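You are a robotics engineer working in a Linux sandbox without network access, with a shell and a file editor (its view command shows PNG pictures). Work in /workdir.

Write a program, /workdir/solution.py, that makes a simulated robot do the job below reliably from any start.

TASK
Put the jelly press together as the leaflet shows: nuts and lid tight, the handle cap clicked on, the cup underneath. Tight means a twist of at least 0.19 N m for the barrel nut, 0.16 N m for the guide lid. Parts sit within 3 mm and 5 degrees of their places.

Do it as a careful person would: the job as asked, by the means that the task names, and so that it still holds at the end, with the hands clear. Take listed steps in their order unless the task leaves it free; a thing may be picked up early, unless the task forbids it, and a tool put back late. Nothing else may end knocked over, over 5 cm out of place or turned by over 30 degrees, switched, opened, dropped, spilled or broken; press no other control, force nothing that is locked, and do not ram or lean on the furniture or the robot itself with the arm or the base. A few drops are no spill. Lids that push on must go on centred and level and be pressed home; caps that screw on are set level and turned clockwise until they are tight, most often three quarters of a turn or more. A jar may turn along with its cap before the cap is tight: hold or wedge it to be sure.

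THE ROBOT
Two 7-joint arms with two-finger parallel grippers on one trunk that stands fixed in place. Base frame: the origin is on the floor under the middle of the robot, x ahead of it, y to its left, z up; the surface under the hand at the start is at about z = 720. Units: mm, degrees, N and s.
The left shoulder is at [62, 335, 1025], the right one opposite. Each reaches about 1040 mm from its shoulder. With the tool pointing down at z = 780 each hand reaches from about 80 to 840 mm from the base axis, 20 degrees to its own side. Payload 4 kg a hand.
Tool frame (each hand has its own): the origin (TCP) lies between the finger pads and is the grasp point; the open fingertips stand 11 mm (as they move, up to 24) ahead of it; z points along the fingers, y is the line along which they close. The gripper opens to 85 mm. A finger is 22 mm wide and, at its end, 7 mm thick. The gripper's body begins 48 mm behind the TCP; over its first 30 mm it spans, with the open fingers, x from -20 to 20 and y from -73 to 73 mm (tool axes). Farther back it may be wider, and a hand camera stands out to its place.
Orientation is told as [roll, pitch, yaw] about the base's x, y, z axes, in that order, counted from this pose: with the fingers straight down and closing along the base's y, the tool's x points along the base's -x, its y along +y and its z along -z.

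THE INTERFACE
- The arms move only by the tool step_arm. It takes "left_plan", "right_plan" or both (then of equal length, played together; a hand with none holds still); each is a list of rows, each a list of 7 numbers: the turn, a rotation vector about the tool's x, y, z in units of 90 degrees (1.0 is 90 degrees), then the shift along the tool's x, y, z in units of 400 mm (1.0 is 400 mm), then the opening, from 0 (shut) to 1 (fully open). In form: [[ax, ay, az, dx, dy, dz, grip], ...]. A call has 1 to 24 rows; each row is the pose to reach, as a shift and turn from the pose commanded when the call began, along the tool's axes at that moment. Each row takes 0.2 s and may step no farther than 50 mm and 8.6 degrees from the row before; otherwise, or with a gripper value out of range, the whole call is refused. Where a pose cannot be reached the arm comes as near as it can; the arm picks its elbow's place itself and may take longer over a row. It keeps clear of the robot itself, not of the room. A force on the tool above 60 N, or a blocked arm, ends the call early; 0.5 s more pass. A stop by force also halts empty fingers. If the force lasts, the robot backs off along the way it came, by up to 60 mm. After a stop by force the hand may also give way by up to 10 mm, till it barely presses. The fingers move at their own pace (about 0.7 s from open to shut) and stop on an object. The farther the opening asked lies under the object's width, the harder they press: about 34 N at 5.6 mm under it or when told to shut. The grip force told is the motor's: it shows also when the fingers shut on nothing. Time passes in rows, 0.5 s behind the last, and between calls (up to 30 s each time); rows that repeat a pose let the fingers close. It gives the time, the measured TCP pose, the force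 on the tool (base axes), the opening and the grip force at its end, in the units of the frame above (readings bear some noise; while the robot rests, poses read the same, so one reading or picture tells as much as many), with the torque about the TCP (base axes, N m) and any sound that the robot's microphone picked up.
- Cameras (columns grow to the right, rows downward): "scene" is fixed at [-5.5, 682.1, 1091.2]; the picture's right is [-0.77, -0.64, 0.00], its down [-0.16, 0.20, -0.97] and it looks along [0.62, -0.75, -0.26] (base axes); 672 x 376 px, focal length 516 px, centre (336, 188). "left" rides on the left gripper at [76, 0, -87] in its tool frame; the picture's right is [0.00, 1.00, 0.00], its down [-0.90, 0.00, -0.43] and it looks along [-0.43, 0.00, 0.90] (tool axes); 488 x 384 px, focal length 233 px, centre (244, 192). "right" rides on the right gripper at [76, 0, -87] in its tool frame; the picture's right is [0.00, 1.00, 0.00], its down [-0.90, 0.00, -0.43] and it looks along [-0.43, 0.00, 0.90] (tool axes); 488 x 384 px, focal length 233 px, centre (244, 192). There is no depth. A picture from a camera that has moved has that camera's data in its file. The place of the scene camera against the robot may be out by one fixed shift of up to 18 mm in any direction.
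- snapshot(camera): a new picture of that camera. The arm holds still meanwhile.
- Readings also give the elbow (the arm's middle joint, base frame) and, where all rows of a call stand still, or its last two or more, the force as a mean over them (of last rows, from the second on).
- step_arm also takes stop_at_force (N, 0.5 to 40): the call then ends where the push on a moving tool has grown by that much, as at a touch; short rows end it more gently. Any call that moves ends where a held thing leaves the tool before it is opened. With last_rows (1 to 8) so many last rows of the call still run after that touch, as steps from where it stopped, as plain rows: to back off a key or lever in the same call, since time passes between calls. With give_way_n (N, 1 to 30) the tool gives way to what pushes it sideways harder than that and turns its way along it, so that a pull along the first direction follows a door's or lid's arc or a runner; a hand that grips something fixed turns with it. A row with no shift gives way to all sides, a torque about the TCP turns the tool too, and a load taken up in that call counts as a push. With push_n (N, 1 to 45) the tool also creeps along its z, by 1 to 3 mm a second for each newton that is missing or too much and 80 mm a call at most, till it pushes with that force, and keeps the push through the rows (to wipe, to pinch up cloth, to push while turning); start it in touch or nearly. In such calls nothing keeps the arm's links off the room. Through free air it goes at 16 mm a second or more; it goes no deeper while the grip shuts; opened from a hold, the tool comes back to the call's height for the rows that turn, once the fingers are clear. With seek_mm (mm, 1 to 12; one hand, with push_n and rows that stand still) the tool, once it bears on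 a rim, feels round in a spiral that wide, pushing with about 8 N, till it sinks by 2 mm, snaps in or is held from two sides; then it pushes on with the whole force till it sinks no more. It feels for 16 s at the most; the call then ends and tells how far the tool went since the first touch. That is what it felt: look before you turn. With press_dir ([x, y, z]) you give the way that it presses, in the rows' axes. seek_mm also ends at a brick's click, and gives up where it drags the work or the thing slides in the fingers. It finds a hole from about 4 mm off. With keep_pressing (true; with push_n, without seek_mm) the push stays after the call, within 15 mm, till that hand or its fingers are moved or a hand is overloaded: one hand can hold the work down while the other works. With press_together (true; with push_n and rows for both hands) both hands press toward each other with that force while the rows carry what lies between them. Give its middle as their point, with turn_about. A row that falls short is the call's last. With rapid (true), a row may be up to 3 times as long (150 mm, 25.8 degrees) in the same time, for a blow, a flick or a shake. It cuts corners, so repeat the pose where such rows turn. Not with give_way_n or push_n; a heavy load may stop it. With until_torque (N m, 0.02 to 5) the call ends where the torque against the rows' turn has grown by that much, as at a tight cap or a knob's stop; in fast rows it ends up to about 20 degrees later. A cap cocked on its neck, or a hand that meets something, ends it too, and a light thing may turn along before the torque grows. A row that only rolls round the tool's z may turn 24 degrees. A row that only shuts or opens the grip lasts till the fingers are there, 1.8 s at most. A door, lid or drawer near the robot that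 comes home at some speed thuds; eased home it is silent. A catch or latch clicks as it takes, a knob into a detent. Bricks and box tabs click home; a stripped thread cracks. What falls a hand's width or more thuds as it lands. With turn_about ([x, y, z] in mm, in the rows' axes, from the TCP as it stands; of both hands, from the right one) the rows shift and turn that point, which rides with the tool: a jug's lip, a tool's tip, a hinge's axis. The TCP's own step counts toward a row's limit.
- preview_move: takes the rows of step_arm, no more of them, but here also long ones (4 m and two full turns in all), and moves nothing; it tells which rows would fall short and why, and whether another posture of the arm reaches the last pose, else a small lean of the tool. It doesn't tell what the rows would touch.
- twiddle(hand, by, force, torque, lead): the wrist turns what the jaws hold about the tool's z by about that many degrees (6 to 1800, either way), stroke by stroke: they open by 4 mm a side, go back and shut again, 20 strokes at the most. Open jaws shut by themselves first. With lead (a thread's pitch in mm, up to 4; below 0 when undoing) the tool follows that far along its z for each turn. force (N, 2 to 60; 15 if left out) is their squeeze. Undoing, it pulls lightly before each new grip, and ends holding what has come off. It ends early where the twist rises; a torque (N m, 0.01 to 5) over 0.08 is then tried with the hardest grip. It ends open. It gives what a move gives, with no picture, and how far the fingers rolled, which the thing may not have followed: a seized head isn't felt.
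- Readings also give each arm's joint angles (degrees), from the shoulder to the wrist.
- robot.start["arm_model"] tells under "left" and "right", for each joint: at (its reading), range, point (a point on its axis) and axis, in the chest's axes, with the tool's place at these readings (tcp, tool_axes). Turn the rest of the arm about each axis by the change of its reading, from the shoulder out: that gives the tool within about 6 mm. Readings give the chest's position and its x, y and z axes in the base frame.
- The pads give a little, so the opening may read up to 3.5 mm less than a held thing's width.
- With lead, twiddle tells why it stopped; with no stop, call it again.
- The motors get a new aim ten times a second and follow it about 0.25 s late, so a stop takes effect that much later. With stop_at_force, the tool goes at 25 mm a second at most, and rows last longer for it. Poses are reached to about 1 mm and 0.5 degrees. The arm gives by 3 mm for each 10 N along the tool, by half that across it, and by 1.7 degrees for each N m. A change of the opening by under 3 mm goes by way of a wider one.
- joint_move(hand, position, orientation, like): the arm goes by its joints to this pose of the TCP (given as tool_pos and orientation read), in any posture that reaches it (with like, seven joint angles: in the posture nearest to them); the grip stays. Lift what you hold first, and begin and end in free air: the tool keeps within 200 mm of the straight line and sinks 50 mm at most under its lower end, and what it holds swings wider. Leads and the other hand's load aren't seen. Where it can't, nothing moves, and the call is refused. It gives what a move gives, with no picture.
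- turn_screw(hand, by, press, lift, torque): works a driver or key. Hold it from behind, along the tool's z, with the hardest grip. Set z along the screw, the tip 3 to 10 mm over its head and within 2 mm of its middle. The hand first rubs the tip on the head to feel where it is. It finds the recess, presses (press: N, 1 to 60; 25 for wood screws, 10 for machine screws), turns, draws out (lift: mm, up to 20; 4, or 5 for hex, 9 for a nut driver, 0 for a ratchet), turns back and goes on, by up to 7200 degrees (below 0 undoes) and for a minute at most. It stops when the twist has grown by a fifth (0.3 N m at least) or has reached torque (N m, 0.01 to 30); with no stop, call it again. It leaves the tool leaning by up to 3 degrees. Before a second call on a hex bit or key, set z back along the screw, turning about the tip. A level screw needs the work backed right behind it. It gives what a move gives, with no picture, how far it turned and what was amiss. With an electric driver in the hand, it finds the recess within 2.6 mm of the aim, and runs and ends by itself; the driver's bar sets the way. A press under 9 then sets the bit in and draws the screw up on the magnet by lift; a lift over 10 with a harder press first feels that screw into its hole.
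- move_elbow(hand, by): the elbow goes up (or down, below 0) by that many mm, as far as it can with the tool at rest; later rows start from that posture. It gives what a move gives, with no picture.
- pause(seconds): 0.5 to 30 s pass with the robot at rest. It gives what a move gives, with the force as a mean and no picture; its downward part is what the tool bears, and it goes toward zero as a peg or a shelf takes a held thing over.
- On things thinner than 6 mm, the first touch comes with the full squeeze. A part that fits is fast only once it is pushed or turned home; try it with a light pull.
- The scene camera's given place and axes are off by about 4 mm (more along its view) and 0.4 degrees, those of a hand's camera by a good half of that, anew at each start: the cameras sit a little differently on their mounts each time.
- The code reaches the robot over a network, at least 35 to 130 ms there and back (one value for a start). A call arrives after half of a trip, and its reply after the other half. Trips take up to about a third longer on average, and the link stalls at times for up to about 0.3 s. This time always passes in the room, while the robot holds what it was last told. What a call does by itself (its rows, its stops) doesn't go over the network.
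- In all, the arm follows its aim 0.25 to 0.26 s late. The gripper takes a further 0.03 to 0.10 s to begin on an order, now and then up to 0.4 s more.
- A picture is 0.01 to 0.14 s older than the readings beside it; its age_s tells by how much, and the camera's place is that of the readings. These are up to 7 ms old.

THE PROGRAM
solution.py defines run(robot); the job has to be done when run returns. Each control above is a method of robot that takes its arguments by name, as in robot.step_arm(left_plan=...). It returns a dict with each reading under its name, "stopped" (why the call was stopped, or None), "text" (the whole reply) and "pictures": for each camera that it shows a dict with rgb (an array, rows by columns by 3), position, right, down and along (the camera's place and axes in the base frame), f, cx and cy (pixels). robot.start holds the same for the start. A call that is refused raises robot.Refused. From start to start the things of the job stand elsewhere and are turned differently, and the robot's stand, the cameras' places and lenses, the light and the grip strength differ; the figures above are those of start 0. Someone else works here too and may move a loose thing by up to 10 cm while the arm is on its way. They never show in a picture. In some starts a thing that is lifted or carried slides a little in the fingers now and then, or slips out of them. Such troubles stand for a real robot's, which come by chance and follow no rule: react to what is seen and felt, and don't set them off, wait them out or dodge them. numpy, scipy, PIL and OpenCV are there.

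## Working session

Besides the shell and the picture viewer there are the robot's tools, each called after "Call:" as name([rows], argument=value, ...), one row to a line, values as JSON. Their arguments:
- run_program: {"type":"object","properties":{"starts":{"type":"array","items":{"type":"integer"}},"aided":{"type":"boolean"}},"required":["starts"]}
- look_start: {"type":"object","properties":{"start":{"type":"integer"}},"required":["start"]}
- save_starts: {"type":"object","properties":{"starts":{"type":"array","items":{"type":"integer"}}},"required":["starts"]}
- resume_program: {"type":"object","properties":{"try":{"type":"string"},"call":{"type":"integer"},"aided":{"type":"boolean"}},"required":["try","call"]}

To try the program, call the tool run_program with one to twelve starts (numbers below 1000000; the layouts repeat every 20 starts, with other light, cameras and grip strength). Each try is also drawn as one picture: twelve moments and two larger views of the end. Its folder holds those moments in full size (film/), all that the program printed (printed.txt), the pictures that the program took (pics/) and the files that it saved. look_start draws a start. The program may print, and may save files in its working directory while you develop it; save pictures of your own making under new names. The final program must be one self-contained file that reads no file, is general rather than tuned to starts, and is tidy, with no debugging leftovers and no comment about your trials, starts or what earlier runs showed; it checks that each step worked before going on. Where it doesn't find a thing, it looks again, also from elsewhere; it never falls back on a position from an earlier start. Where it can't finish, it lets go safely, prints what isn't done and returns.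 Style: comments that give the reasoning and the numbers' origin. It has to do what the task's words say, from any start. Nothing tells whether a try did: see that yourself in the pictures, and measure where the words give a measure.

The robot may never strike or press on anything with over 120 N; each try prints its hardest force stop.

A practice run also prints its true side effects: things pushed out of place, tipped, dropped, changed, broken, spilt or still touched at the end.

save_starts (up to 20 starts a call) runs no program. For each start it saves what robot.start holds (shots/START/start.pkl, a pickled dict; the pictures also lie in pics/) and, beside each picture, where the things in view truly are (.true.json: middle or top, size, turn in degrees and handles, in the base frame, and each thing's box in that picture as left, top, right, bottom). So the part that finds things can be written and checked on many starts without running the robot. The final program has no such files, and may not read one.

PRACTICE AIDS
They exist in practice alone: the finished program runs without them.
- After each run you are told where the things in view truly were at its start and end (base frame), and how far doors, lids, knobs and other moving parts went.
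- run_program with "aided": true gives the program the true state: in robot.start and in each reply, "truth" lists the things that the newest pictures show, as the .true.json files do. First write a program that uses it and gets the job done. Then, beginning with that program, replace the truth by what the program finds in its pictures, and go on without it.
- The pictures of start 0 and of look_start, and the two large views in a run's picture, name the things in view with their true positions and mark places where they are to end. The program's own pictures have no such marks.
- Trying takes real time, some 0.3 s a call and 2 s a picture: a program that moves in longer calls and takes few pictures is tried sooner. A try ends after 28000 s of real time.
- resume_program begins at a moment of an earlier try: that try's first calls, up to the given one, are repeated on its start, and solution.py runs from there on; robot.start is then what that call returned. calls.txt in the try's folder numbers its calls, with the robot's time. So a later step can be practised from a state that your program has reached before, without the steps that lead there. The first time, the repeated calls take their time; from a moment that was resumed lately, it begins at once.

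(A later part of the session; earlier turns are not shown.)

```bash
cd /workdir && cat src/a_base.py src/b_arm.py
```

```text
import itertools
import math
from dataclasses import dataclass

import cv2
import numpy as np
from scipy.ndimage import gaussian_filter
from scipy.spatial.transform import Rotation as Rot

UP = np.array([0.0, 0.0, 1.0])
TOOL_DOWN = np.diag([-1.0, 1.0, -1.0])      # the tool's axes at orientation [0, 0, 0]
CAMERA_AT = np.array([76.0, 0.0, -87.0])    # the hand camera, in the tool frame
TABLE_Z = 720.0                             # as the task gives it; refined on the stand
WRIST_BACK = 309.5                          # wrist centre behind the TCP (arm model)
UPPER_ARM, FOREARM = 421.0, 314.5
REACH = (270.0, 728.0)                      # shoulder to wrist: 245 folded, 735 stretched
FULL_OPEN = 85.0


class Trouble(Exception):
    """A step did not work; the message says what was seen or felt."""


def wrap(angle):
    return (angle + 180.0) % 360.0 - 180.0


def about(axis, degrees):
    return Rot.from_euler(axis, degrees, degrees=True).as_matrix()


def norm(v):
    return float(np.linalg.norm(v))


def unit(v):
    return v / norm(v)


class Pose:
    """A rigid frame: p is its origin and the columns of R are its axes."""

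    def __init__(self, p=(0, 0, 0), R=np.eye(3)):
        self.p, self.R = np.array(p, float), np.array(R, float)

    def __matmul__(self, other):
        return Pose(self.out(other.p), self.R @ other.R)

    def inv(self):
        return Pose(-self.p @ self.R, self.R.T)

    def out(self, points):
        return np.asarray(points) @ self.R.T + self.p

    def into(self, points):
        return (np.asarray(points) - self.p) @ self.R

    def shifted(self, d):
        return Pose(self.p + d, self.R)

    def raised(self, dz):
        return self.shifted(dz * UP)

    def at_height(self, z):
        return self.raised(z - self.p[2])

    def angle_to(self, other):
        return math.degrees(Rot.from_matrix(self.R.T @ other.R).magnitude())

    @property
    def yaw(self):
        return math.degrees(math.atan2(-self.R[0, 1], self.R[1, 1]))


def upright(x, y, z, yaw=0.0):
    return Pose((x, y, z), about('z', yaw))


def tool_pose(p, yaw, pitch=0.0):
    """The tool pointing down; a pitch above 0 leans the wrist away from the camera's side."""
    return Pose(p, about('z', yaw) @ about('y', pitch) @ TOOL_DOWN)


def blend(a, b, t):
    turn = Rot.from_matrix(a.R.T @ b.R).as_rotvec()
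    return Pose(a.p + t * (b.p - a.p), a.R @ Rot.from_rotvec(t * turn).as_matrix())


# ---------------------------------------------------------------- the arms

class Link:
    """The robot's calls, and the readings that came back last."""

    def __init__(self, robot):
        self.robot, self.last, self.heard = robot, robot.start, ''

    def call(self, name, **arguments):
        try:
            reply = getattr(self.robot, name)(**arguments)
        except self.robot.Refused as refusal:
            raise Trouble(f'{name} was refused: {refusal}') from None
        if 'left_tool_pos' in reply:
            self.last = reply
        self.heard += ' ' + str(reply.get('heard') or '')
        if reply.get('heard'): note('  HEARD', reply['heard'])  #D
        return reply


class Arm:
    def __init__(self, link, side):
        self.link, self.side = link, side
        self.sign = 1 if side == 'left' else -1
        start = link.robot.start
        chest = Pose(start['chest position'], np.array(start['chest axes']).T)
        self.shoulder = chest.out(start['arm_model'][side]['point'][1])
        self.opening = min(FULL_OPEN, self.width)
        self.aim = self.pose            # where the controller is believed to aim: rows count from it
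        self.camera_at = self.pose.into(start['pictures'][side]['position'])
        self.mount = np.zeros(6)        # the camera's error on its mount (mm, degrees)

    def reading(self, name):
        return np.array(self.link.last[f'{self.side}_{name}'], float)

    @property
    def pose(self):
        turn = Rot.from_euler('xyz', self.reading('orientation'), degrees=True).as_matrix()
        return Pose(self.reading('tool_pos'), turn @ TOOL_DOWN)

    @property
    def width(self):
        return float(self.reading('gripper_width'))

    def wrist(self, pose):
        return pose.p - WRIST_BACK * pose.R[:, 2] - self.shoulder

    def stretch(self, pose):
        return norm(self.wrist(pose))

    def bearing(self, pose):
        x, y, _ = self.wrist(pose)
        return math.degrees(math.atan2(y, x))

    def roll_at(self, pose):
        """How far the last joint is turned clockwise with the elbow up: its ends lie where the yaw is the arm's bearing."""
        return wrap(self.bearing(pose) + 180.0 - pose.yaw)

    @property
    def roll(self):
        return self.sign * self.reading('joint angles')[6]

    @property
    def twisted(self):
        """Whether the shoulder or the wrist has flipped over, so that a joint there works near its end."""
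        joints = self.reading('joint angles')
        return min(joints[1], joints[5]) < 0 or max(abs(joints[0]), abs(joints[4])) > 120

    def reaches(self, pose):
        """The wrist also has to keep off the other arm's shoulder."""
        return REACH[0] < self.stretch(pose) < REACH[1] and norm(self.wrist(pose) + [0, 2 * self.shoulder[1], 0]) > 190

    def strain(self, pose):
        """Grows toward the end of the reach and of the roll, and where the wrist would have to bend backward."""
        x, y, z = self.wrist(pose)
        stretch, level = math.hypot(x, y, z), math.hypot(x, y)
        forearm = math.asin(z / stretch) - math.acos((stretch ** 2 + FOREARM ** 2 - UPPER_ARM ** 2) / (2 * stretch * FOREARM))
        bend = math.sin(forearm) * (x * pose.R[0, 2] + y * pose.R[1, 2]) / level - math.cos(forearm) * pose.R[2, 2]
        return max(0, stretch - 660) / 30 + max(0, abs(self.roll_at(pose)) - 135) / 20 + max(0, 0.3 - bend) * 8

    def within_reach(self, pose, reach=REACH[1] - 8):
        """The pose, drawn level toward the shoulder as far as is needed."""
        wrist = self.wrist(pose)
        room = math.sqrt(max(reach ** 2 - wrist[2] ** 2, 1))
        return pose.shifted(min(0, room / norm(wrist[:2]) - 1) * wrist * [1, 1, 0])

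    def rows(self, poses, opening):
        rows, turn = [], np.zeros(3)
        for pose in poses:
            step = self.aim.inv() @ pose
            short = Rot.from_matrix(step.R).as_rotvec(degrees=True)
            turn = min(short, short * (1 - 360 / max(norm(short), 1e-6)), key=lambda way_round: norm(way_round - turn))
            rows.append([float(v) for v in (*turn / 90.0, *step.p / 400.0, opening / FULL_OPEN)])
        return rows

    def follow_up(self, target, reply):
        """After a call the aim is its last row, unless a stop or a short row reset it to the tool."""
        here = self.pose
        lost = reply['stopped'] or norm(here.p - target.p) > 3.0 or here.angle_to(target) > 1.5
        self.aim = here if lost else blend(target, here, 0.3)

    def play(self, poses, opening=None, **options):
        """Goes through the poses, a row each; returns why it stopped early, or None."""
        self.opening = self.opening if opening is None else opening
        poses, again = list(poses), False
        while poses:
            chunk, at = [], self.aim
            while poses and len(chunk) < 24:
                rows = math.ceil(max(norm(poses[0].p - at.p) / 48, at.angle_to(poses[0]) / 8.4))     # the limits of a row
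                at = poses.pop(0) if rows <= 1 else blend(at, poses[0], 1 / rows)
                chunk.append(at)
            reply = self.link.call('step_arm', **{self.side + '_plan': self.rows(chunk, self.opening)}, **options)
            self.follow_up(at, reply)
            if reply['stopped']:
                return reply['stopped']
            if norm(self.pose.p - at.p) > 7 or self.pose.angle_to(at) > 4:
                note('SHORT', self.pose.p, at.p.round(), round(self.pose.angle_to(at)), self.reading('joint angles'), [l for l in reply['text'].splitlines() if 'reach' in l])  #D
                if again:
                    return 'the arm fell short'
                poses, again = [at] + poses, True       # the aim may only have been off, as after a push
        return None

    def path(self, start, goal, step=40.0, turn=None):
        """A straight line in even rows. The yaw changes by turn degrees, the lean the shortest way."""
        turn = wrap(goal.yaw - start.yaw) if turn is None else turn
        level = Pose(goal.p, about('z', -turn) @ goal.R)
        count = max(1, math.ceil(norm(goal.p - start.p) / step), math.ceil(math.hypot(turn, start.angle_to(level)) / 7.5))
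        poses = []
        for t in np.arange(1, count + 1) / count:
            pose = blend(start, level, t)
            poses.append(Pose(pose.p, about('z', t * turn) @ pose.R))
        return poses

    def route(self, start, goal, body, heights, floor, low=False):
        """A way from above start to above goal on which the body passes everything by 18 mm and keeps floor
        mm off the table. It rises and sinks once; with low it keeps as near the table as that allows."""
        roll = self.roll_at(start)
        if start is self.aim:
            roll = self.roll + wrap(roll - self.roll)
        turn = wrap(self.bearing(goal) - self.bearing(start)) + roll - self.roll_at(goal)
        line = [start] + self.path(start, goal, 20.0, turn)
        if low:
            line[1:-1] = [pose.at_height(TABLE_Z) for pose in line[1:-1]]
        rows_apart = np.abs(np.subtract.outer(np.arange(len(line)), np.arange(len(line))))
        for early in (0, 1):        # in the end it rises a row early, as the arm cuts corners
            under = np.array([pose.out(body)[:, 2].min() for pose in line])
            lift = np.maximum(heights.lift_needed(line, body, 18), TABLE_Z + floor - under)
            z = np.array([pose.p[2] for pose in line]) + np.maximum(lift, 0)
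            z = np.minimum(np.maximum.accumulate(z), np.maximum.accumulate(z[::-1])[::-1])
            z = (z - 25.0 * np.maximum(rows_apart - early, 0)).max(1)
            line = [pose.at_height(height) for pose, height in zip(line, z)]
            line[1:-1] = map(self.within_reach, line[1:-1])
        return line

    def previews(self, *legs):
        """Whether the robot itself finds the legs in reach, one after the other."""
        count = 24 // len(legs)
        poses = [leg[i] for leg in legs for i in np.unique(np.linspace(0, len(leg) - 1, count).round().astype(int))]
        try:
            reply = self.link.call('preview_move', **{self.side + '_plan': self.rows(poses, self.opening)})
        except Trouble as refusal:
            note('preview refused', refusal)  #D
            return False
        if 'fall short' in reply['text']: note('preview', re.sub(r'(, \d+)+ ', ' ', reply['text'])[:130])  #D
        return 'fall short' not in reply['text']

    def move(self, goal, step=40.0, opening=None, **options):
        return self.play(self.path(self.aim, goal, step), opening, **options)

    def follow(self, route, opening=None):
        """Rises to a route's start, straight up as far as the arm stretches, and goes along it."""
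        rise = [self.within_reach(pose, REACH[1] + 5) for pose in self.path(self.aim, route[0], 22)]
        return self.play(rise) or self.play(route[1:], opening)

    def untwist(self, goal):
        """Goes to a pose high in free air by the joints, into the posture with the elbow up and ahead."""
        like = [-self.sign * self.bearing(goal), 15, 0, 85, 0, 80, self.sign * self.roll_at(goal)]
        self.link.call('joint_move', hand=self.side, position=goal.p.tolist(), like=like,
                       orientation=Rot.from_matrix(goal.R @ TOOL_DOWN).as_euler('xyz', degrees=True).tolist())
        self.aim = self.pose
        note('untwisted', self.side, self.pose.p, self.reading('joint angles'))  #D

    def settle(self, goal):
        """Works off what is left of the pose error, at half gain since the joints stick a little."""
        for _ in range(4):
            here = self.pose
            if norm((goal.p - here.p)[:2]) < 0.4 and here.angle_to(goal) < 0.5:
                return
            half = blend(here, goal, 0.5)
            self.move(Pose(self.aim.p + half.p - here.p, half.R @ here.R.T @ self.aim.R))

    def grip(self, opening):
        self.play([self.aim], opening)

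    def spin(self, degrees, pitch, **options):
        """Rolls the tool clockwise along a thread; rows that only roll may turn 24 degrees."""
        count = math.ceil(abs(degrees) / 23.5)
        poses = [self.aim @ upright(0, 0, pitch * turn / 360, turn) for turn in np.linspace(0, degrees, count + 1)[1:]]
        rows = [[0, 0, turn / 90, 0, 0, pitch * turn / 360 / 400, self.opening / FULL_OPEN]
                for turn in np.linspace(0, degrees, count + 1)[1:].tolist()]
        reply = self.link.call('step_arm', **{self.side + '_plan': rows}, **options)
        self.follow_up(poses[-1], reply)
        return reply['stopped']

    def twiddle(self, degrees, pitch, **options):
        reply = self.link.call('twiddle', hand=self.side, by=float(degrees), lead=pitch, **options)
        self.aim, self.opening = self.pose, self.width
        note('  twiddle', reply['stopped'], reply.get('fingers rolled'), reply.get('heard'))  #D
        return reply['stopped'] or ''

    def press(self, force, **options):
        """Creeps straight down until it pushes with the force."""
        reply = self.link.call('step_arm', **{self.side + '_plan': self.rows([self.aim] * 10, self.opening)},
                               push_n=force, press_dir=(-UP @ self.aim.R).tolist(), **options)
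        self.aim = self.pose
        note('press', force, options, self.reading('wrist_force'), reply['stopped'], {k: v for k, v in reply.items() if not k.startswith(('left', 'right', 'chest', 'text', 'pictures', 'truth'))})  #D
        return reply['stopped']
```

```bash
cd /workdir && cat src/c_shapes.py src/e_room.py
```

```text
# ---------------------------------------------------------------- the shapes of the things and of the hand

class Shape:
    """Solids in a thing's own frame: ('rod', x, y, r, z0, z1) along z, ('bore', ...) cut out, and
    ('box', x0, x1, y0, y1, z0, z1). Those under plain take up room but have no edges worth fitting."""

    def __init__(self, *solids, plain=()):
        self.drawn, self.solids = solids, solids + tuple(plain)
        points = np.vstack([self.edges(s, None)[0] for s in self.solids])
        self.low, self.high = points.min(0), points.max(0)
        self.middle = (self.low + self.high) / 2
        self.radius = float(np.linalg.norm(points - self.middle, axis=1).max())
        self.points = points
        inside = np.random.default_rng(0).uniform(self.low, self.high, (3000, 3))
        self.core = inside[self.distance(inside, filled=True) < -1.5][:150]

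    def distance(self, points, filled=False):
        """Signed distance from the surface, below 0 inside."""
        x, y, z = np.moveaxis(points, -1, 0)
        nearest = np.full(x.shape, np.inf)
        for kind, *s in self.solids:
            gaps = [np.maximum(s[-2] - z, z - s[-1])]
            if kind == 'box':
                gaps += [np.maximum(s[0] - x, x - s[1]), np.maximum(s[2] - y, y - s[3])]
            else:
                gaps += [np.hypot(x - s[0], y - s[1]) - s[2]]
            if kind != 'bore':
                outside = np.sqrt(sum(np.maximum(g, 0) ** 2 for g in gaps))
                nearest = np.minimum(nearest, outside + np.minimum(np.maximum.reduce(gaps), 0))
            elif not filled:
                nearest = np.maximum(nearest, -np.maximum(gaps[0] - 1, gaps[1]))
        return nearest

    @staticmethod
    def edges(solid, eye):
        """Points about 3.5 mm apart on a solid's edges and on its outline from the eye, with their directions."""
        kind, *s = solid
        points, directions = [], []

        def line(a, b):
            a, b = np.array(a, float), np.array(b, float)
            count = min(30, max(2, round(norm(b - a) / 3.5)))
            points.append(a + np.outer((np.arange(count) + 0.5) / count, b - a))
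            directions.append(np.tile((b - a) / norm(b - a), (count, 1)))

        if kind == 'box':
            for a, b in itertools.combinations(itertools.product(s[0:2], s[2:4], s[4:6]), 2):
                if sum(p != q for p, q in zip(a, b)) == 1:
                    line(a, b)
        else:
            x, y, r, z0, z1 = s
            a = np.linspace(0, 2 * np.pi, max(12, 4 * round(r / 1.8)), endpoint=False)
            for z in (z0, z1):
                points.append(np.c_[x + r * np.cos(a), y + r * np.sin(a), np.full(len(a), z)])
                directions.append(np.c_[-np.sin(a), np.cos(a), 0 * a])
            if kind == 'rod':
                sides = np.arange(4) * np.pi / 2
                if eye is not None:
                    half = math.acos(r / max(r, math.hypot(eye[0] - x, eye[1] - y)))
                    sides = math.atan2(eye[1] - y, eye[0] - x) + np.array([-half, half])
                for b in sides:
                    foot = (x + r * math.cos(b), y + r * math.sin(b))
                    line((*foot, z0), (*foot, z1))
        return np.vstack(points), np.vstack(directions)

    def hides(self, points, eye):
        """Which of the points have this shape between them and the eye."""
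        rays = eye - points
        rays /= np.linalg.norm(rays, axis=1)[:, None]
        to_middle = self.middle - points
        along = (to_middle * rays).sum(1)
        near = (np.linalg.norm(to_middle - along[:, None] * rays, axis=1) < self.radius) & (along > -self.radius)
        steps = np.r_[np.arange(0, 8, 0.7), np.arange(8, 2 * self.radius + 8, 2.0)]
        steps = np.maximum(along[near] - self.radius, 0)[:, None] + steps
        hidden = np.zeros(len(points), bool)
        hidden[near] = (self.distance(points[near, None] + steps[..., None] * rays[near, None]) < -0.3).any(1)
        return hidden

    def outline(self, eye):
        """The edge points that can be seen from the eye, and their directions."""
        points, directions = (np.vstack(part) for part in zip(*(self.edges(s, eye) for s in self.drawn)))
        seen = ~self.hides(points, eye)
        return points[seen], directions[seen]


# Sizes in mm, from close pictures: an edge stands where it shows, at the foot of its bevel. The stand's origin
# is on the table under its hole, with x along the studs and -y to its front; a part's is under its axis.
STUD_X, BASE_TOP, PLATE_TOP = 65.0, 14.0, 97.0
SHAPES = {
    'stand': Shape(('box', -85, 85, -64.8, 85, 4.3, 11.7), ('box', -82, 82, -33.9, 78.1, 87.3, 96.4),
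                   ('bore', 0, 0, 25.7, 87.3, 96.4),
                   plain=[('box', -30, 30, 58, 78, 12, 87), ('rod', -STUD_X, 0, 3, 96.4, 119), ('rod', STUD_X, 0, 3, 96.4, 119)]),
    'barrel': Shape(('rod', 0, 0, 24.4, 0, 59.3), ('bore', 0, 0, 22.4, 2.5, 59.3), ('bore', 0, 0, 19.5, 0, 2.5),
                    ('box', 23.5, 77, -8.4, 8.4, 26, 29.7), ('bore', STUD_X, 0, 3.4, 26, 29.7),
                    ('box', -77, -23.5, -8.4, 8.4, 26, 29.7), ('bore', -STUD_X, 0, 3.4, 26, 29.7)),
    'nut': Shape(('rod', 0, 0, 12.15, 5.4, 15.1), ('rod', 0, 0, 8.4, 0.3, 5.4), ('bore', 0, 0, 3.1, 0.3, 15.1)),
    'basket': Shape(('rod', 0, 0, 21.05, 1.3, 67.3), ('bore', 0, 0, 19.7, 3, 67.3)),
    'plunger': Shape(('rod', 0, 0, 18.25, 1.8, 15.4), ('rod', 0, 0, 4.8, 15.4, 105), ('rod', 0, 0, 3.3, 105, 128)),
    'lid': Shape(('rod', 0, 0, 28.85, 0.5, 24), ('rod', 0, 0, 10.8, 24, 31.5), ('bore', 0, 0, 5.2, 20, 31.5),
                 ('bore', 0, 0, 25.5, 0.5, 20)),
    'bar': Shape(('box', -44.9, 44.9, -9, 9, 0.2, 13.5), ('bore', 0, 0, 3.5, 0.2, 13.5)),
    'cap': Shape(('rod', 0, 0, 9.7, 0.6, 11.7), ('bore', 0, 0, 3.8, 0.6, 8), plain=[('rod', 0, 0, 6, 11.7, 15.5)]),
    'cup': Shape(('rod', 0, 0, 28.4, 1.2, 41.5), ('bore', 0, 0, 25.3, 3, 41.5), ('box', -6.3, 6.3, -81.1, -27.8, 27.6, 38.6)),
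}
REPEATS = {'stand': 360, 'cup': 360, 'barrel': 180, 'bar': 180}     # the turn after which it looks the same; others are round


# How a part can come to rest after a fall: its lean from upright, and its turn about its own axis. An ear, the
# handle or the rod's tip then touches the table; the lid may also lie on its boss and rim, the bar stand on end.
FALLEN = {'barrel': ((90, 0), (90, 12), (90, -12), (180, 0)), 'cup': ((90, 74), (90, -74), (180, 0)), 'plunger': ((90, 0), (97.5, 0)),
          'lid': ((90, 0), (158, 0), (180, 0)), 'bar': ((90, 0), (90, 90)),
          'nut': ((90, 0), (180, 0)), 'basket': ((90, 0), (180, 0)), 'cap': ((90, 0), (180, 0))}


def resting(kind, R, x, y, level=TABLE_Z):
    """The pose with these axes in which the thing rests on the level with its middle over x and y."""
    shape = SHAPES[kind]
    under = 0 if R[2, 2] > 0.999 else (shape.points @ R[2]).min()
    return Pose((x, y, level - under) - R @ shape.middle * [1, 1, 0], R)


class Thing:
    def __init__(self, kind, pose=None, shape=None):
        self.kind, self.pose, self.shape = kind, pose, shape or SHAPES[kind]

    @property
    def middle(self):
        return self.pose.out(self.shape.middle)

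    @property
    def fallen(self):
        return self.pose.R[2, 2] < 0.999

    def gap(self, points):
        return self.shape.distance(self.pose.into(points), filled=True)

    def overlaps(self, other):
        """Whether much of its bulk would lie inside the other thing. A hollow part may well cover a small one."""
        return (other.gap(self.pose.out(self.shape.core)) < 0).mean() > 0.15


def tips_ahead(opening):
    """The fingertips swing on 57 mm links: 11 mm ahead of the TCP when open, 25 when shut."""
    return 11.0 + math.sqrt(57.15 ** 2 - (37.7 - (FULL_OPEN - opening) / 2) ** 2) - 43.0


def finger_pieces(opening):
    """The corners of the pads, the links and the palm as convex pieces in the tool frame."""
    half, tip = opening / 2, tips_ahead(min(opening, FULL_OPEN))
    pad = [(half, tip), (half + 7, tip), (half + 12.5, tip - 5), (half + 13, tip - 28), (half, tip - 38)]
    outer = [(half + 2, tip - 30), (half + 18, tip - 28), (half + 32, tip - 38), (63 + half / 4, -70), (60, -90), (30, -80)]
    inner = [(half + 1, tip - 37), (half + 14, tip - 37), (24, -62), (7, -62)]
    palm = [(0, -48), (17, -48), (42, -72), (42, -90), (0, -90)]
    return [np.array([(x, side * y, z) for y, z in outline for x in (-depth, depth)])
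            for outline, depth in ((pad, 11), (outer, 14), (inner, 20), (palm, 20)) for side in (-1, 1)]


# Behind the fingers, as one hand's camera sees the other hand: wrist, cable box, camera, its stalk, sensor bar.
HAND_BACK = Shape(('rod', 0, 0, 38, -150, -90), ('rod', 0, 0, 40, -260, -150), ('rod', 0, 0, 55, -365, -260),
                  ('box', -55, -30, -19, 19, -118, -76),
                  ('box', 64, 101, -15, 15, -113, -76), ('box', 38, 70, -5, 5, -124, -99), ('box', 37, 83, -47, 47, -160, -131))


def hand_points(opening):
    """Points over the hand's surface, in the tool frame."""
    points = [HAND_BACK.points[::2]]
    for corners in finger_pieces(opening):
        ring = corners.reshape(-1, 2, 3)
        rim = np.vstack([np.linspace(a, b, 1 + math.ceil(norm(b[0] - a[0]) / 9), endpoint=False)
                         for a, b in zip(ring, np.roll(ring, 1, axis=0))])
        points += [rim[:, 0], rim[:, 1], rim.mean(1)]
    return np.vstack(points)


# ---------------------------------------------------------------- the room round the work

def feature_points(views):
    """Points on printed and patterned surfaces, from features that two views agree on."""
    sift, described, points = cv2.SIFT_create(contrastThreshold=0.02), [], [np.zeros((0, 3))]
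    for view in views:
        keys, words = sift.detectAndCompute(cv2.cvtColor(view.rgb, cv2.COLOR_RGB2GRAY), view.free.astype(np.uint8))
        if len(keys) > 1:
            described.append((view.camera().p, view.rays(np.array([key.pt for key in keys]) - 0.25), words))
    for (a, rays_a, words_a), (b, rays_b, words_b) in itertools.combinations(described, 2):
        pairs = [(m.queryIdx, m.trainIdx) for m, rival in cv2.BFMatcher().knnMatch(words_a, words_b, k=2)
                 if m.distance < 0.8 * rival.distance]
        if pairs:
            u, v = (rays[list(at)] for rays, at in zip((rays_a, rays_b), zip(*pairs)))
            cos = np.minimum((u * v).sum(1), 0.9999)
            s = (u - cos[:, None] * v) @ (b - a) / (1 - cos ** 2)
            t = s * cos - v @ (b - a)
            p, q = a + s[:, None] * u, b + t[:, None] * v
            sound = (np.linalg.norm(p - q, axis=1) < 2.5) & (cos < math.cos(math.radians(12))) & (s > 80) & (t > 80) & (s < 800)
            points.append((p + q)[sound] / 2)
    return np.vstack(points)


def find_leaflet(views):
    """The leaning plane that most features above the table lie on, as a frame on its foot line (x along
    the foot, y away behind it), with its slope and the features on it; None if there is none."""
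    points = feature_points(views)
    points = points[(points[:, 2] > TABLE_Z + 15) & (points[:, 2] < TABLE_Z + 320)]
    on, dice = np.zeros(len(points), bool), np.random.default_rng(0)
    for _ in range(1500 if len(points) > 20 else 0):
        a, b, c = points[dice.choice(len(points), 3, replace=False)]
        normal = np.cross(b - a, c - a)
        if 0.1 * norm(normal) < abs(normal[2]) < 0.8 * norm(normal):
            on = max(on, np.abs((points - a) @ normal) < 2.5 * norm(normal), key=np.sum)
    if on.sum() < 20:
        return None
    points = points[on]
    normal = np.linalg.svd(points - points.mean(0), full_matrices=False)[2][2]
    normal *= np.sign(normal[2])
    slope = norm(normal[:2]) / normal[2]
    foot = upright(*points.mean(0), math.degrees(math.atan2(normal[0], -normal[1])))
    return foot.shifted((TABLE_Z - foot.p[2]) * (UP + foot.R[:, 1] / slope)), slope, points


class Heights:
    """How high things reach (base z) over each 2 mm cell of the room ahead; 0 where the table is bare."""
    CELL, CORNER, COUNT = 2.0, np.array([0.0, -600.0]), 601

    def __init__(self, room=None, things=()):
        self.grid = np.zeros((self.COUNT, self.COUNT), np.float32) if room is None else room.grid.copy()
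        self.grown = {}
        for thing in things:
            for solid in thing.shape.solids:
                points, patch = thing.pose.out(Shape.edges(solid, None)[0]), np.zeros_like(self.grid)
                cv2.fillConvexPoly(patch, cv2.convexHull(self.cells(points).round().astype(np.int32)), points[:, 2].max())
                np.maximum(self.grid, patch, out=self.grid)

    def cells(self, points):
        return (points[..., :2] - self.CORNER) / self.CELL

    def lift_needed(self, poses, body, margin):
        """How far each pose must rise for the body's points to pass everything by the margin."""
        if margin not in self.grown:
            size = 2 * round(margin / self.CELL) + 1
            self.grown[margin] = cv2.dilate(self.grid, cv2.getStructuringElement(cv2.MORPH_ELLIPSE, (size, size)))
        points = np.array([pose.out(body) for pose in poses])
        return (sample(self.grown[margin], self.cells(points), cv2.INTER_NEAREST) + margin - points[..., 2]).max(1)

    def clearance(self, poses, body):
        """How near the body comes to anything, in steps of 2 mm up to 14."""
        return sum(2.0 * (self.lift_needed(poses, body, margin) <= 0) for margin in range(2, 16, 2))


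def map_room(views, known):
    """What stands round the work: the leaflet as a ramp, and the rest by where no view shows bare table.
    Gives two maps: of the leaflet alone, and with the rest, whose height of 80 is a guess."""
    sure, likely = Heights(), Heights()
    half = Heights.CELL * (Heights.COUNT - 1) / 2
    overhead = Overhead(views, TABLE_Z, Heights.CORNER + half, half)
    leaflet = find_leaflet(views)
    if leaflet:
        foot, slope, features = leaflet
        x, y, _ = np.moveaxis(foot.into(np.dstack([overhead.xy, overhead.xy[..., :1]])), -1, 0)
        along = foot.into(features)[:, 0]
        # The sheet's blank border bears no features, so it is taken as 80 wider each way; it is 265 high.
        behind = (y > 0) & (x > along.min() - 80) & (x < along.max() + 80)
        sure.grid[behind] = TABLE_Z + np.minimum(slope * y[behind], 275)
    taken = cv2.dilate(Heights(things=known).grid, np.ones((13, 13), np.uint8)) > 0
    near = (np.linalg.norm(overhead.xy - known[0].pose.p[:2], axis=2) < 200) & ~taken
    bare = np.zeros(taken.shape, bool)
    for lab, seen, _ in overhead.layers(0):
        if (seen[near] > 0.99).sum() > 2000:
            lab = cv2.blur(lab, (3, 3))
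            table = np.median(lab[near & (seen > 0.99)], axis=0)
            light = lab[..., 0] / table[0]        # a shadow takes up to half of the light and leaves the hue
            bare |= (seen > 0.99) & (light > 0.5) & (np.linalg.norm(lab[..., 1:] - light[..., None] * table[1:], axis=2) < 3)
    other = cv2.morphologyEx(np.uint8(~bare & ~taken), cv2.MORPH_OPEN, np.ones((9, 9), np.uint8))
    _, patches, sizes, _ = cv2.connectedComponentsWithStats(other)
    other[sizes[patches, cv2.CC_STAT_AREA] < 700] = 0       # patches under 53 mm square are blind spots behind parts
    likely.grid = np.maximum(sure.grid, np.float32(other) * (TABLE_Z + 80))
    return sure, likely
```

```bash
cd /workdir && cat src/f_parts.py src/g_scene.py
```

```text
# ---------------------------------------------------------------- how the parts are held, and where they go

@dataclass
class Grip:
    width: float            # what the gripper reads on it
    tips: float             # height of the fingertips on the part
    hold: float             # height of the middle of the pads' contact
    yaws: tuple = tuple(range(0, 360, 15))      # of the tool against the part
    spots: tuple = ((0, 0),)                    # where on the part it may be held, the best first

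    def tool(self, spot, yaw, pitch):
        """The tool's pose in the part's frame; a leaning fingertip's lower corner keeps 2.5 mm off the table."""
        lean, ahead = math.radians(pitch), tips_ahead(self.width)
        z = max(self.tips, 2.5 + 11 * abs(math.sin(lean))) + ahead * math.cos(lean)
        tool = tool_pose((*spot, z), yaw, pitch)
        return tool.shifted((self.hold - z) / math.cos(lean) * tool.R[:, 2] * [1, 1, 0])


GRIPS = {
    # Above the ears, and across them so that the camera sees one.
    'barrel': Grip(50.1, 36.5, 48, yaws=tuple(half + off for half in (0, 180) for off in range(-45, 46, 15))),
    'nut': Grip(24.1, 2.8, 10),
    # Only 9.5 mm of it stand out of the barrel, so it is held by its top and slides the last 7 mm.
    'basket': Grip(42.6, 51.5, 59),
    'plunger': Grip(10.0, 75, 90),
    # By the top of the rim: any deeper, and the palm would meet the plunger's rod.
    'lid': Grip(57.4, 12.2, 18),
    'bar': Grip(17.8, 2.5, 7, yaws=(0, 180), spots=((0, 0), (22, 0), (-22, 0))),
    'cap': Grip(19.9, 2.6, 7),
    'cup': Grip(14.2, 27.5, 33, yaws=(90, 270), spots=((0, -71),)),
}
PITCHES = (0, 10, -10, 20, -20, 30, -30)


@dataclass(eq=False)
class Hold:
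    tool: Pose              # in the part's frame
    width: float
    cost: float = 0.0       # of using it rather than the plainest

    @property
    def opening(self):
        return self.width + 13.0


def upright_holds(kind, for_its_place=True):
    grip = GRIPS[kind]
    yaws, pitches, spots = grip.yaws, PITCHES, grip.spots
    if not for_its_place and kind == 'bar':
        spots += ((35, 0), (-35, 0))                    # its end may be all that stands clear
    if for_its_place and kind == 'cup':
        yaws, pitches = (90,), (-14, -8, -22, -30)      # camera outward and wrist leaning out, to pass the lid
    if for_its_place and kind == 'lid':
        pitches = PITCHES[:5]                           # leaning farther, the links would meet the rod
    return [Hold(grip.tool(spot, yaw, pitch), grip.width,
                 abs(pitch - pitches[0]) / 8 + math.dist(spot, spots[0]) / 7 + (kind == 'barrel') * abs(wrap(2 * yaw)) / 60)
            for spot, yaw, pitch in itertools.product(spots, yaws, pitches)]


def next_ups(part):
    """The directions in a fallen part that may come up next, a quarter turn nearer to upright. The bar is longer
    than the fingers open, so from its side it goes by way of standing on end; either face of it may be the top."""
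    x, y, z = np.eye(3)
    up = part.pose.R[2]
    if part.kind == 'bar':
        return [x, -x] if abs(up[1]) > max(abs(up[2]), 0.1) else [way for way in (z, -z) if up @ way > -0.5]
    if up[2] > -0.5:
        return [z]
    if up[2] > -0.98:
        return [unit(up * [1, 1, 0])]
    return {'barrel': [y, -y], 'cup': [x, -x]}.get(part.kind) or [about('z', yaw) @ x for yaw in range(0, 360, 45)]


def fallen_holds(part, body, next_up, turned):
    """Holds on that piece of the part by which that direction can be turned up about the line that the fingers close along (or by which
    the part can be moved as it lies), and the part's axes after that. The hand leans by half of the turn one way
    to take the part and by the rest the other way to set it down, and stays off the table both times."""
    up = part.pose.R[2]
    across, angle = unit(np.cross(next_up, up) + 1e-9), math.degrees(math.acos(min(1, next_up @ up))) * turned
    before = resting(part.kind, part.pose.R, 0, 0, 0)
    after = resting(part.kind, part.pose.R @ Rot.from_rotvec(angle * across, degrees=True).as_matrix(), 0, 0, 0)
    if part.kind == 'bar':      # the pads have to lie flat on two of its sides
        across = max(np.vstack([np.eye(3)[1:], -np.eye(3)[1:]]), key=lambda side: side @ across)
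    width = float(np.ptp(body.points @ across))
    axis = 0 if part.kind == 'bar' else 2
    spine = body.middle + np.outer(np.arange(body.low[axis], body.high[axis]) - body.middle[axis], np.eye(3)[axis])
    shut, opened, tip = hand_points(width), hand_points(width + 13), tips_ahead(width)
    holds = []
    for lean, side in itertools.product(angle / 2 + np.array([0, -8, 8, -16, 16]), (1, -1)):
        ahead = Rot.from_rotvec(-lean * across, degrees=True).apply(unit((up @ across) * across - up))
        R = np.array([np.cross(side * across, ahead), side * across, ahead]).T
        found = []
        for point, beyond, beside in itertools.product(spine[::math.ceil(len(spine) / 15)], (0, 2, 4, 7, 11), (0, 5, -5)):
            tool = Pose(point + R @ (beside, 0, beyond - tip), R)
            x, _, z = tool.into(spine).T
            pinched = spine[(np.abs(x) < 11) & (z <= tip) & (z > tip - 30)]
            if len(pinched) > 3:        # the more of its length between the pads, and the nearer its middle, the better
                found.append((20 / len(pinched) + norm(pinched.mean(0) - part.shape.core.mean(0)) / 20 + (abs(beside) - beyond) / 20, tool))
        taken = []
        for cost, tool in sorted(found, key=lambda pair: pair[0]):
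            # It may be let fall the last 2 mm; the open fingers must pass it both from above and away again.
            if all(norm(tool.p - p) > 14 for p in taken) and (before @ tool).out(shut)[:, 2].min() > 1.5 \
                    and (after @ tool).out(shut)[:, 2].min() > -2:
                swept = tool.out(opened) + np.array([rise * pose.R[2] for pose in (before, after) for rise in range(0, 60, 6)])[:, None]
                if part.shape.distance(swept, filled=True).min() > 3:
                    camera_under = R[:, 0] @ up < -0.35
                    holds.append(Hold(tool, width, cost + abs(lean - angle / 2) / 10 + 2 * camera_under))
                    taken.append(tool.p)
    return holds, after.R


def table_holds(part, turned=True):
    """The holds by which a part can be set down on the table, each list with the part's axes there."""
    if part.pose.R[2, 2] > 0.9:
        return [(upright_holds(part.kind, False), np.eye(3))]
    bodies = [Shape(solid) for solid in part.shape.drawn[:2 if part.kind == 'plunger' else 1]]      # its head or its rod
    return [fallen_holds(part, body, up, turned) for body in bodies for up in next_ups(part)[:None if turned else 1]]


@dataclass
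class Step:
    """Heights are those of the part's underside above the table, as felt by lowering it."""
    kind: str
    seat: float             # where it ends
    entry: float            # where it first meets what guides it
    x: float = 0.0
    thread: float = 0.0     # the pitch
    rests: float = None     # where it rests on the start of its thread or on its catch

    def ways(self, stand):
        """The ways in, each as poses of the part from above the entry to where it is lowered."""
        if self.kind == 'cup':
            # From the front or a side, between the rails' top (21.5) and the barrel's underside (72 less its own
            # 41.5), to 4 mm before the stop at the back.
            return [[stand @ upright(x, y, self.entry + 4), stand @ upright(0, -4, self.entry + 4)]
                    for x, y in ((0, -82), (122, -4), (-122, -4))]
        return [[stand @ upright(self.x, 0, self.entry + 3, yaw)] for yaw in range(0, 360, REPEATS.get(self.kind, 20))]

    def place(self, stand, height=None):
        return stand @ upright(self.x, 0, height or self.seat)


# In the leaflet's order.
STEPS = [Step('barrel', 72, 98),
         Step('nut', 102, 119, -STUD_X, thread=1, rests=107.7),
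         Step('nut', 102, 119, STUD_X, thread=1, rests=107.7),
         Step('basket', 74.5, 132),
         Step('plunger', 77.5, 141.5),
         Step('lid', 122, 206.5, thread=3, rests=127.8),
         Step('bar', 183, 206.5),
         Step('cap', 197.5, 206.5, rests=199),
         Step('cup', 14, 21.5)]


# ---------------------------------------------------------------- what stands where

def check(stopped, doing):
    if stopped:
        raise Trouble(f'{doing}: {stopped}')


class Scene:
    """What is known to stand where, and the looking and the free moves that go with it."""

    def __init__(self, robot):
        self.link = Link(robot)
        self.arms = [Arm(self.link, 'left'), Arm(self.link, 'right')]
        self.busy = None                # the arm at work; the other one is parked
        self.stand, self.loose, self.built = None, [], []
        self.room = self.likely_room = Heights()
        self.first_spots = None         # where the things stood when they were first seen
        self.palette = None
        self.surveyed = False           # whether the stand's place can be relied on
        self.doubt = None               # a spot where a part went missing or something went wrong

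    def things(self, but=None):
        return [thing for thing in [self.stand, *self.loose, *self.built] if thing and thing is not but]

    def missing(self):
        kinds = [step.kind for step in STEPS]
        for thing in self.loose + self.built:
            kinds.remove(thing.kind)
        return kinds

    def look(self, arm):
        reply = self.link.call('snapshot', camera=arm.side)
        keep(self, arm, reply)  #D
        return View(reply['pictures'][arm.side], arm)

    def way_to(self, arm, goal, opening):
        """Empty fingers pass over the tallest loose part wherever it stands, since somebody may move it,
        and over a part that was lost as if it stood on the top plate."""
        tops = [SHAPES[step.kind].high[2] for step in STEPS[len(self.built):]]
        tops += [PLATE_TOP + SHAPES[kind].high[2] for kind in self.missing() if self.palette]
        return arm.route(arm.aim, goal, hand_points(opening), Heights(self.likely_room, self.things()), max([70, *tops]) + 25)

    def travel(self, arm, goal, opening=FULL_OPEN):
        """Takes an empty hand to the goal, or as far down toward it as there is room."""
        check(arm.follow(self.way_to(arm, goal, opening), opening), 'on the way')

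    def park(self, arm):
        """Above the leaflet's top, out of the other arm's way, and so far out that the upper arm still leans ahead."""
        goal = tool_pose((440, 480 * arm.sign, 1080), -90 * arm.sign)
        if arm.twisted:
            self.travel(arm, arm.within_reach(arm.aim.at_height(goal.p[2])))
            try:
                arm.untwist(goal)
            except Trouble as refusal:      # the posture is only awkward, so the work can go on in it
                print(refusal)
        if norm(arm.pose.p - goal.p) > 30:
            self.travel(arm, goal)

    def use(self, arm):
        self.park(self.arms[arm is self.arms[0]])
        if arm.twisted:
            self.park(arm)
        self.busy = arm

    def arm_for(self, spot):
        """The arm at work if it reaches high over the spot with ease, else the nearer one."""
        pose = tool_pose((*spot[:2], TABLE_Z + 250), 0)
        return min(self.arms, key=lambda arm: max(arm.stretch(pose), 695) - 0.1 * (arm is self.busy))

    def overview(self, arm):
        """Two views from 350 mm above the table, which cover what the arm reaches on its side."""
        self.use(arm)
        views = []
        for x, y, yaw in ((390, 130, 15), (570, 175, 25)):
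            self.travel(arm, tool_pose((x, 50 + arm.sign * y, 1070), arm.sign * yaw))
            views.append(self.look(arm))
        return views

    def look_round(self, arm, centre, sides=4, along=None):
        """Views of a spot from all sides, at changing heights and leans so that they also tell the camera's error.
        Given a direction to look along, they are taken from lower down and farther out."""
        self.use(arm)
        views, bearing = [], arm.bearing(tool_pose(centre, 0))
        first, stations = 180 / sides, ((30, 230, -12), (30, 190, 10), (30, 230, 10), (30, 190, -12))
        if along is not None:
            first, stations = np.clip(arm.sign * (along - bearing) % 90, 15, 75), [(95, centre[2] - TABLE_Z + 100, -10)] * 4
        for k, (out, height, pitch) in enumerate(stations[:sides]):
            yaw = bearing + arm.sign * (first + k * 360 / sides)
            goal = tool_pose(upright(*centre[:2], TABLE_Z, yaw).out((-out, 0, height)), yaw, pitch)
            for _ in range(3):      # drawn toward the shoulder, it may have to rise again
                goal = arm.within_reach(goal.at_height(self.way_to(arm, goal, FULL_OPEN)[-1].p[2]))
            arm.follow(self.way_to(arm, goal, FULL_OPEN), FULL_OPEN)       # a view from short of the goal will do too
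            views.append(self.look(arm))
        return views

    def survey(self):
        """Finds the stand from above, then looks round it with both hands for the parts and for the room."""
        left, right = self.arms
        self.surveyed = False
        views = self.overview(left) + self.overview(right)
        found = Overhead(views, TABLE_Z, (520, 50), 360).candidates('stand', 4)
        for stand in found:
            fit(stand, views, reaches=(8, 6, 4, 3, 2))
        stand = max(found, key=lambda stand: match(stand, views))
        note('stand', [round(match(s, views), 2) for s in found], stand.pose.p, stand.pose.yaw)  #D
        self.move_stand(stand)
        views += self.look_round(right, stand.pose.p) + self.look_round(left, stand.pose.p)
        stand = Thing('stand', stand.pose)
        fit(stand, views, self.built, reaches=(6, 4, 3, 2, 1.5), calibrate=self.arms)
        note('stand', round(match(stand, views, self.built), 2), off_truth(stand), [a.mount.round(2) for a in self.arms])  #D
        if match(stand, views, self.built) < 0.4:
            raise Trouble('the stand was not found')
        self.move_stand(stand)
        if self.palette is None:
            self.find_first(views)
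            self.room, self.likely_room = map_room(views, self.things())
        self.surveyed = True
        return views

    def move_stand(self, stand):
        """The stand isn't fixed to the table; what is built on it goes along."""
        for thing in self.built:
            thing.pose = stand.pose @ self.stand.pose.inv() @ thing.pose
        self.stand = stand

    def check_stand(self, views, held=()):
        """A single view gives the stand to about 1.2 mm, so only a greater shift of a stud is taken as a move."""
        stand, others = Thing('stand', self.stand.pose), [*held, *self.built, *self.loose]
        fit(stand, views, others, reaches=(6, 4, 3, 2, 1.5))
        studs = [(-STUD_X, 0, 0), (STUD_X, 0, 0)]
        shift = np.linalg.norm(stand.pose.out(studs) - self.stand.pose.out(studs), axis=1).max()
        note('  stand', round(match(stand, views, others), 2), round(shift, 1), off_truth(stand), 'was', off_truth(self.stand))  #D
        if match(stand, views, others) < 0.4:
            self.surveyed = False
            raise Trouble('the stand is no longer where it was')
        if shift > 2:
            self.move_stand(stand)

    def accept(self, scored):
        """Takes the best of the scored poses as those of the missing parts."""
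        for score, thing in sorted(scored, key=lambda pair: -pair[0]):
            if score > 0.31 and thing.kind in self.missing() and not any(map(thing.overlaps, self.things())):
                self.loose.append(thing)
                note('found', thing.kind, round(score, 2), thing.pose.p.round(), 'axis', thing.pose.R[:, 2].round(2), off_truth(thing), 'next', [(round(s, 2), t.pose.R[:, 2].round(1).tolist()) for s, t in sorted(scored, key=lambda pair: -pair[0]) if t.kind == thing.kind and t.pose.R[:, 2] @ thing.pose.R[:, 2] < 0.7][:1])  #D

    def find_first(self, views):
        """At first, everything stands upright on the table; this is also when the parts' colours are learnt."""
        overhead = Overhead(views, TABLE_Z, self.stand.pose.p, 380, behind=[self.stand])
        guesses = [thing for kind in sorted(set(self.missing())) for thing in overhead.candidates(kind, 5)]
        for thing in guesses:
            fit(thing, views, [self.stand], reaches=(4, 2.5, 1.5))
        self.accept([(match(thing, views, [self.stand]), thing) for thing in guesses])
        self.first_spots = np.array([thing.middle for thing in self.things()])
        self.palette = Palette(views, self.things())

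    def score(self, thing, views):
        """Edges count most, colours weed out look-alikes, and in doubt a part is taken as still upright."""
        known = self.things()
        if any(map(thing.overlaps, known)):
            return 0.0
        score = match(thing, views, known) * math.sqrt(self.palette.likeness(thing, views, known)) + 0.03 * (not thing.fallen)
        return score * (1 + 2 * pierced_end_down(thing, views)) if thing.kind == 'basket' and score > 0.3 else score

    def find_again(self, views, centre, half):
        """A missing part may have been moved, or have fallen any way up onto the table or onto the stand."""
        for kind in sorted(self.missing(), key=lambda kind: -SHAPES[kind].radius):
            known, weights, rests = self.things(), [self.palette.near(kind, view) for view in views], []
            for level, around, reach in ((0, centre, half), (BASE_TOP, self.stand.pose.p, 90), (PLATE_TOP, self.stand.pose.p, 90)):
                overhead = Overhead(views, TABLE_Z + level, around, reach, weights=weights)
                for thing in itertools.chain(*(overhead.candidates(kind, 3, *rest) for rest in ((0, 0), *FALLEN[kind]))):
                    if self.palette.likeness(thing, views, known) > 0.25:
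                        fit(thing, views, known, reaches=(4, 2.5, 1.5))
                        rests.append((self.score(thing, views), thing, overhead.table))
            rests.sort(key=lambda rest: -rest[0])
            scored = [rest[:2] for rest in rests]
            for enough in (0.75, 0.45, 0.45):       # unless one of these is plainly right, it may lean on something near them
                if rests and max(score for score, _ in scored) < enough:
                    _, rest, level = rests[0]
                    scored += self.leaning_near(rest, level, views)
                    rests = [other for other in rests if norm(other[1].middle - rest.middle) > 25]
            self.accept(scored)

    def leaning_near(self, rest, level, views):
        """Scored poses for a part that is roughly there; they have to be clearly better than a plain way to rest."""
        known = self.things()
        clearest = sorted(views, key=lambda view: -len(view.colours(rest, known)) / norm(view.camera().p - rest.middle))[:4]
        guesses = any_way_up(rest.kind, rest.middle, level, clearest, [self.palette.near(rest.kind, view) for view in clearest], 10)
        guesses.append(Thing(rest.kind, rest.pose))
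        for guess in guesses:
            fit(guess, clearest, known, (8, 8, 8, 15, 15, 15), guess.pose.R, (6, 5, 4, 3, 2, 1.5, 1.5))
            if guess.kind == 'bar' and guess.pose.R[2, 2] < 0:      # either face of it may be its top
                guess.pose = guess.pose @ Pose(2 * guess.shape.middle, about('x', 180))
        return [(self.score(guess, views) - 0.06, guess) for guess in guesses]

    def look_close(self, part):
        """Finds a part anew in four low views, two of them along its axis."""
        x, y, _ = part.pose.R[:, 2]
        views = self.look_round(self.arm_for(part.middle), part.middle, along=math.degrees(math.atan2(y, x)))
        self.loose.remove(part)
        self.check_loose(views)
        self.find_again(views, part.middle, 110)

    def lose(self, part):
        self.loose.remove(part)
        self.doubt = part.pose.p

    def still_there(self, part, view, limit):
        """Fits a loose part anew in a view; if it is not there, it is struck off the known things."""
        seen = Thing(part.kind, part.pose)
        if part.fallen and len(view.outline(seen, self.things(part))[0]) < len(part.shape.points) / 4:
            note('  out of sight')  #D
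            return      # a hand that leans far has it out of sight
        fit(seen, [view], self.things(part), reaches=(5, 3, 2, 1.5))
        score = match(seen, [view], self.things(part))
        note('  sees', part.kind, round(score, 2), (seen.pose.p - part.pose.p).round(1), off_truth(seen))  #D
        if score < 0.25 or norm(seen.pose.p - part.pose.p) > limit:
            self.lose(part)
            raise Trouble(f'the {part.kind} is no longer where it was')
        part.pose = seen.pose

    def check_loose(self, views, but=None):
        """Strikes off the loose parts whose places are in plain sight and do not show them."""
        for part in [part for part in self.loose if part is not but]:
            seen, others = Thing(part.kind, part.pose), self.things(part)
            if sum(len(view.outline(seen, others)[0]) for view in views) > 30:
                fit(seen, views, others, reaches=(3, 2))
                if match(seen, views, others) < 0.22:
                    note('  gone', part.kind, round(match(seen, views, others), 2), off_truth(part))  #D
                    self.lose(part)
```

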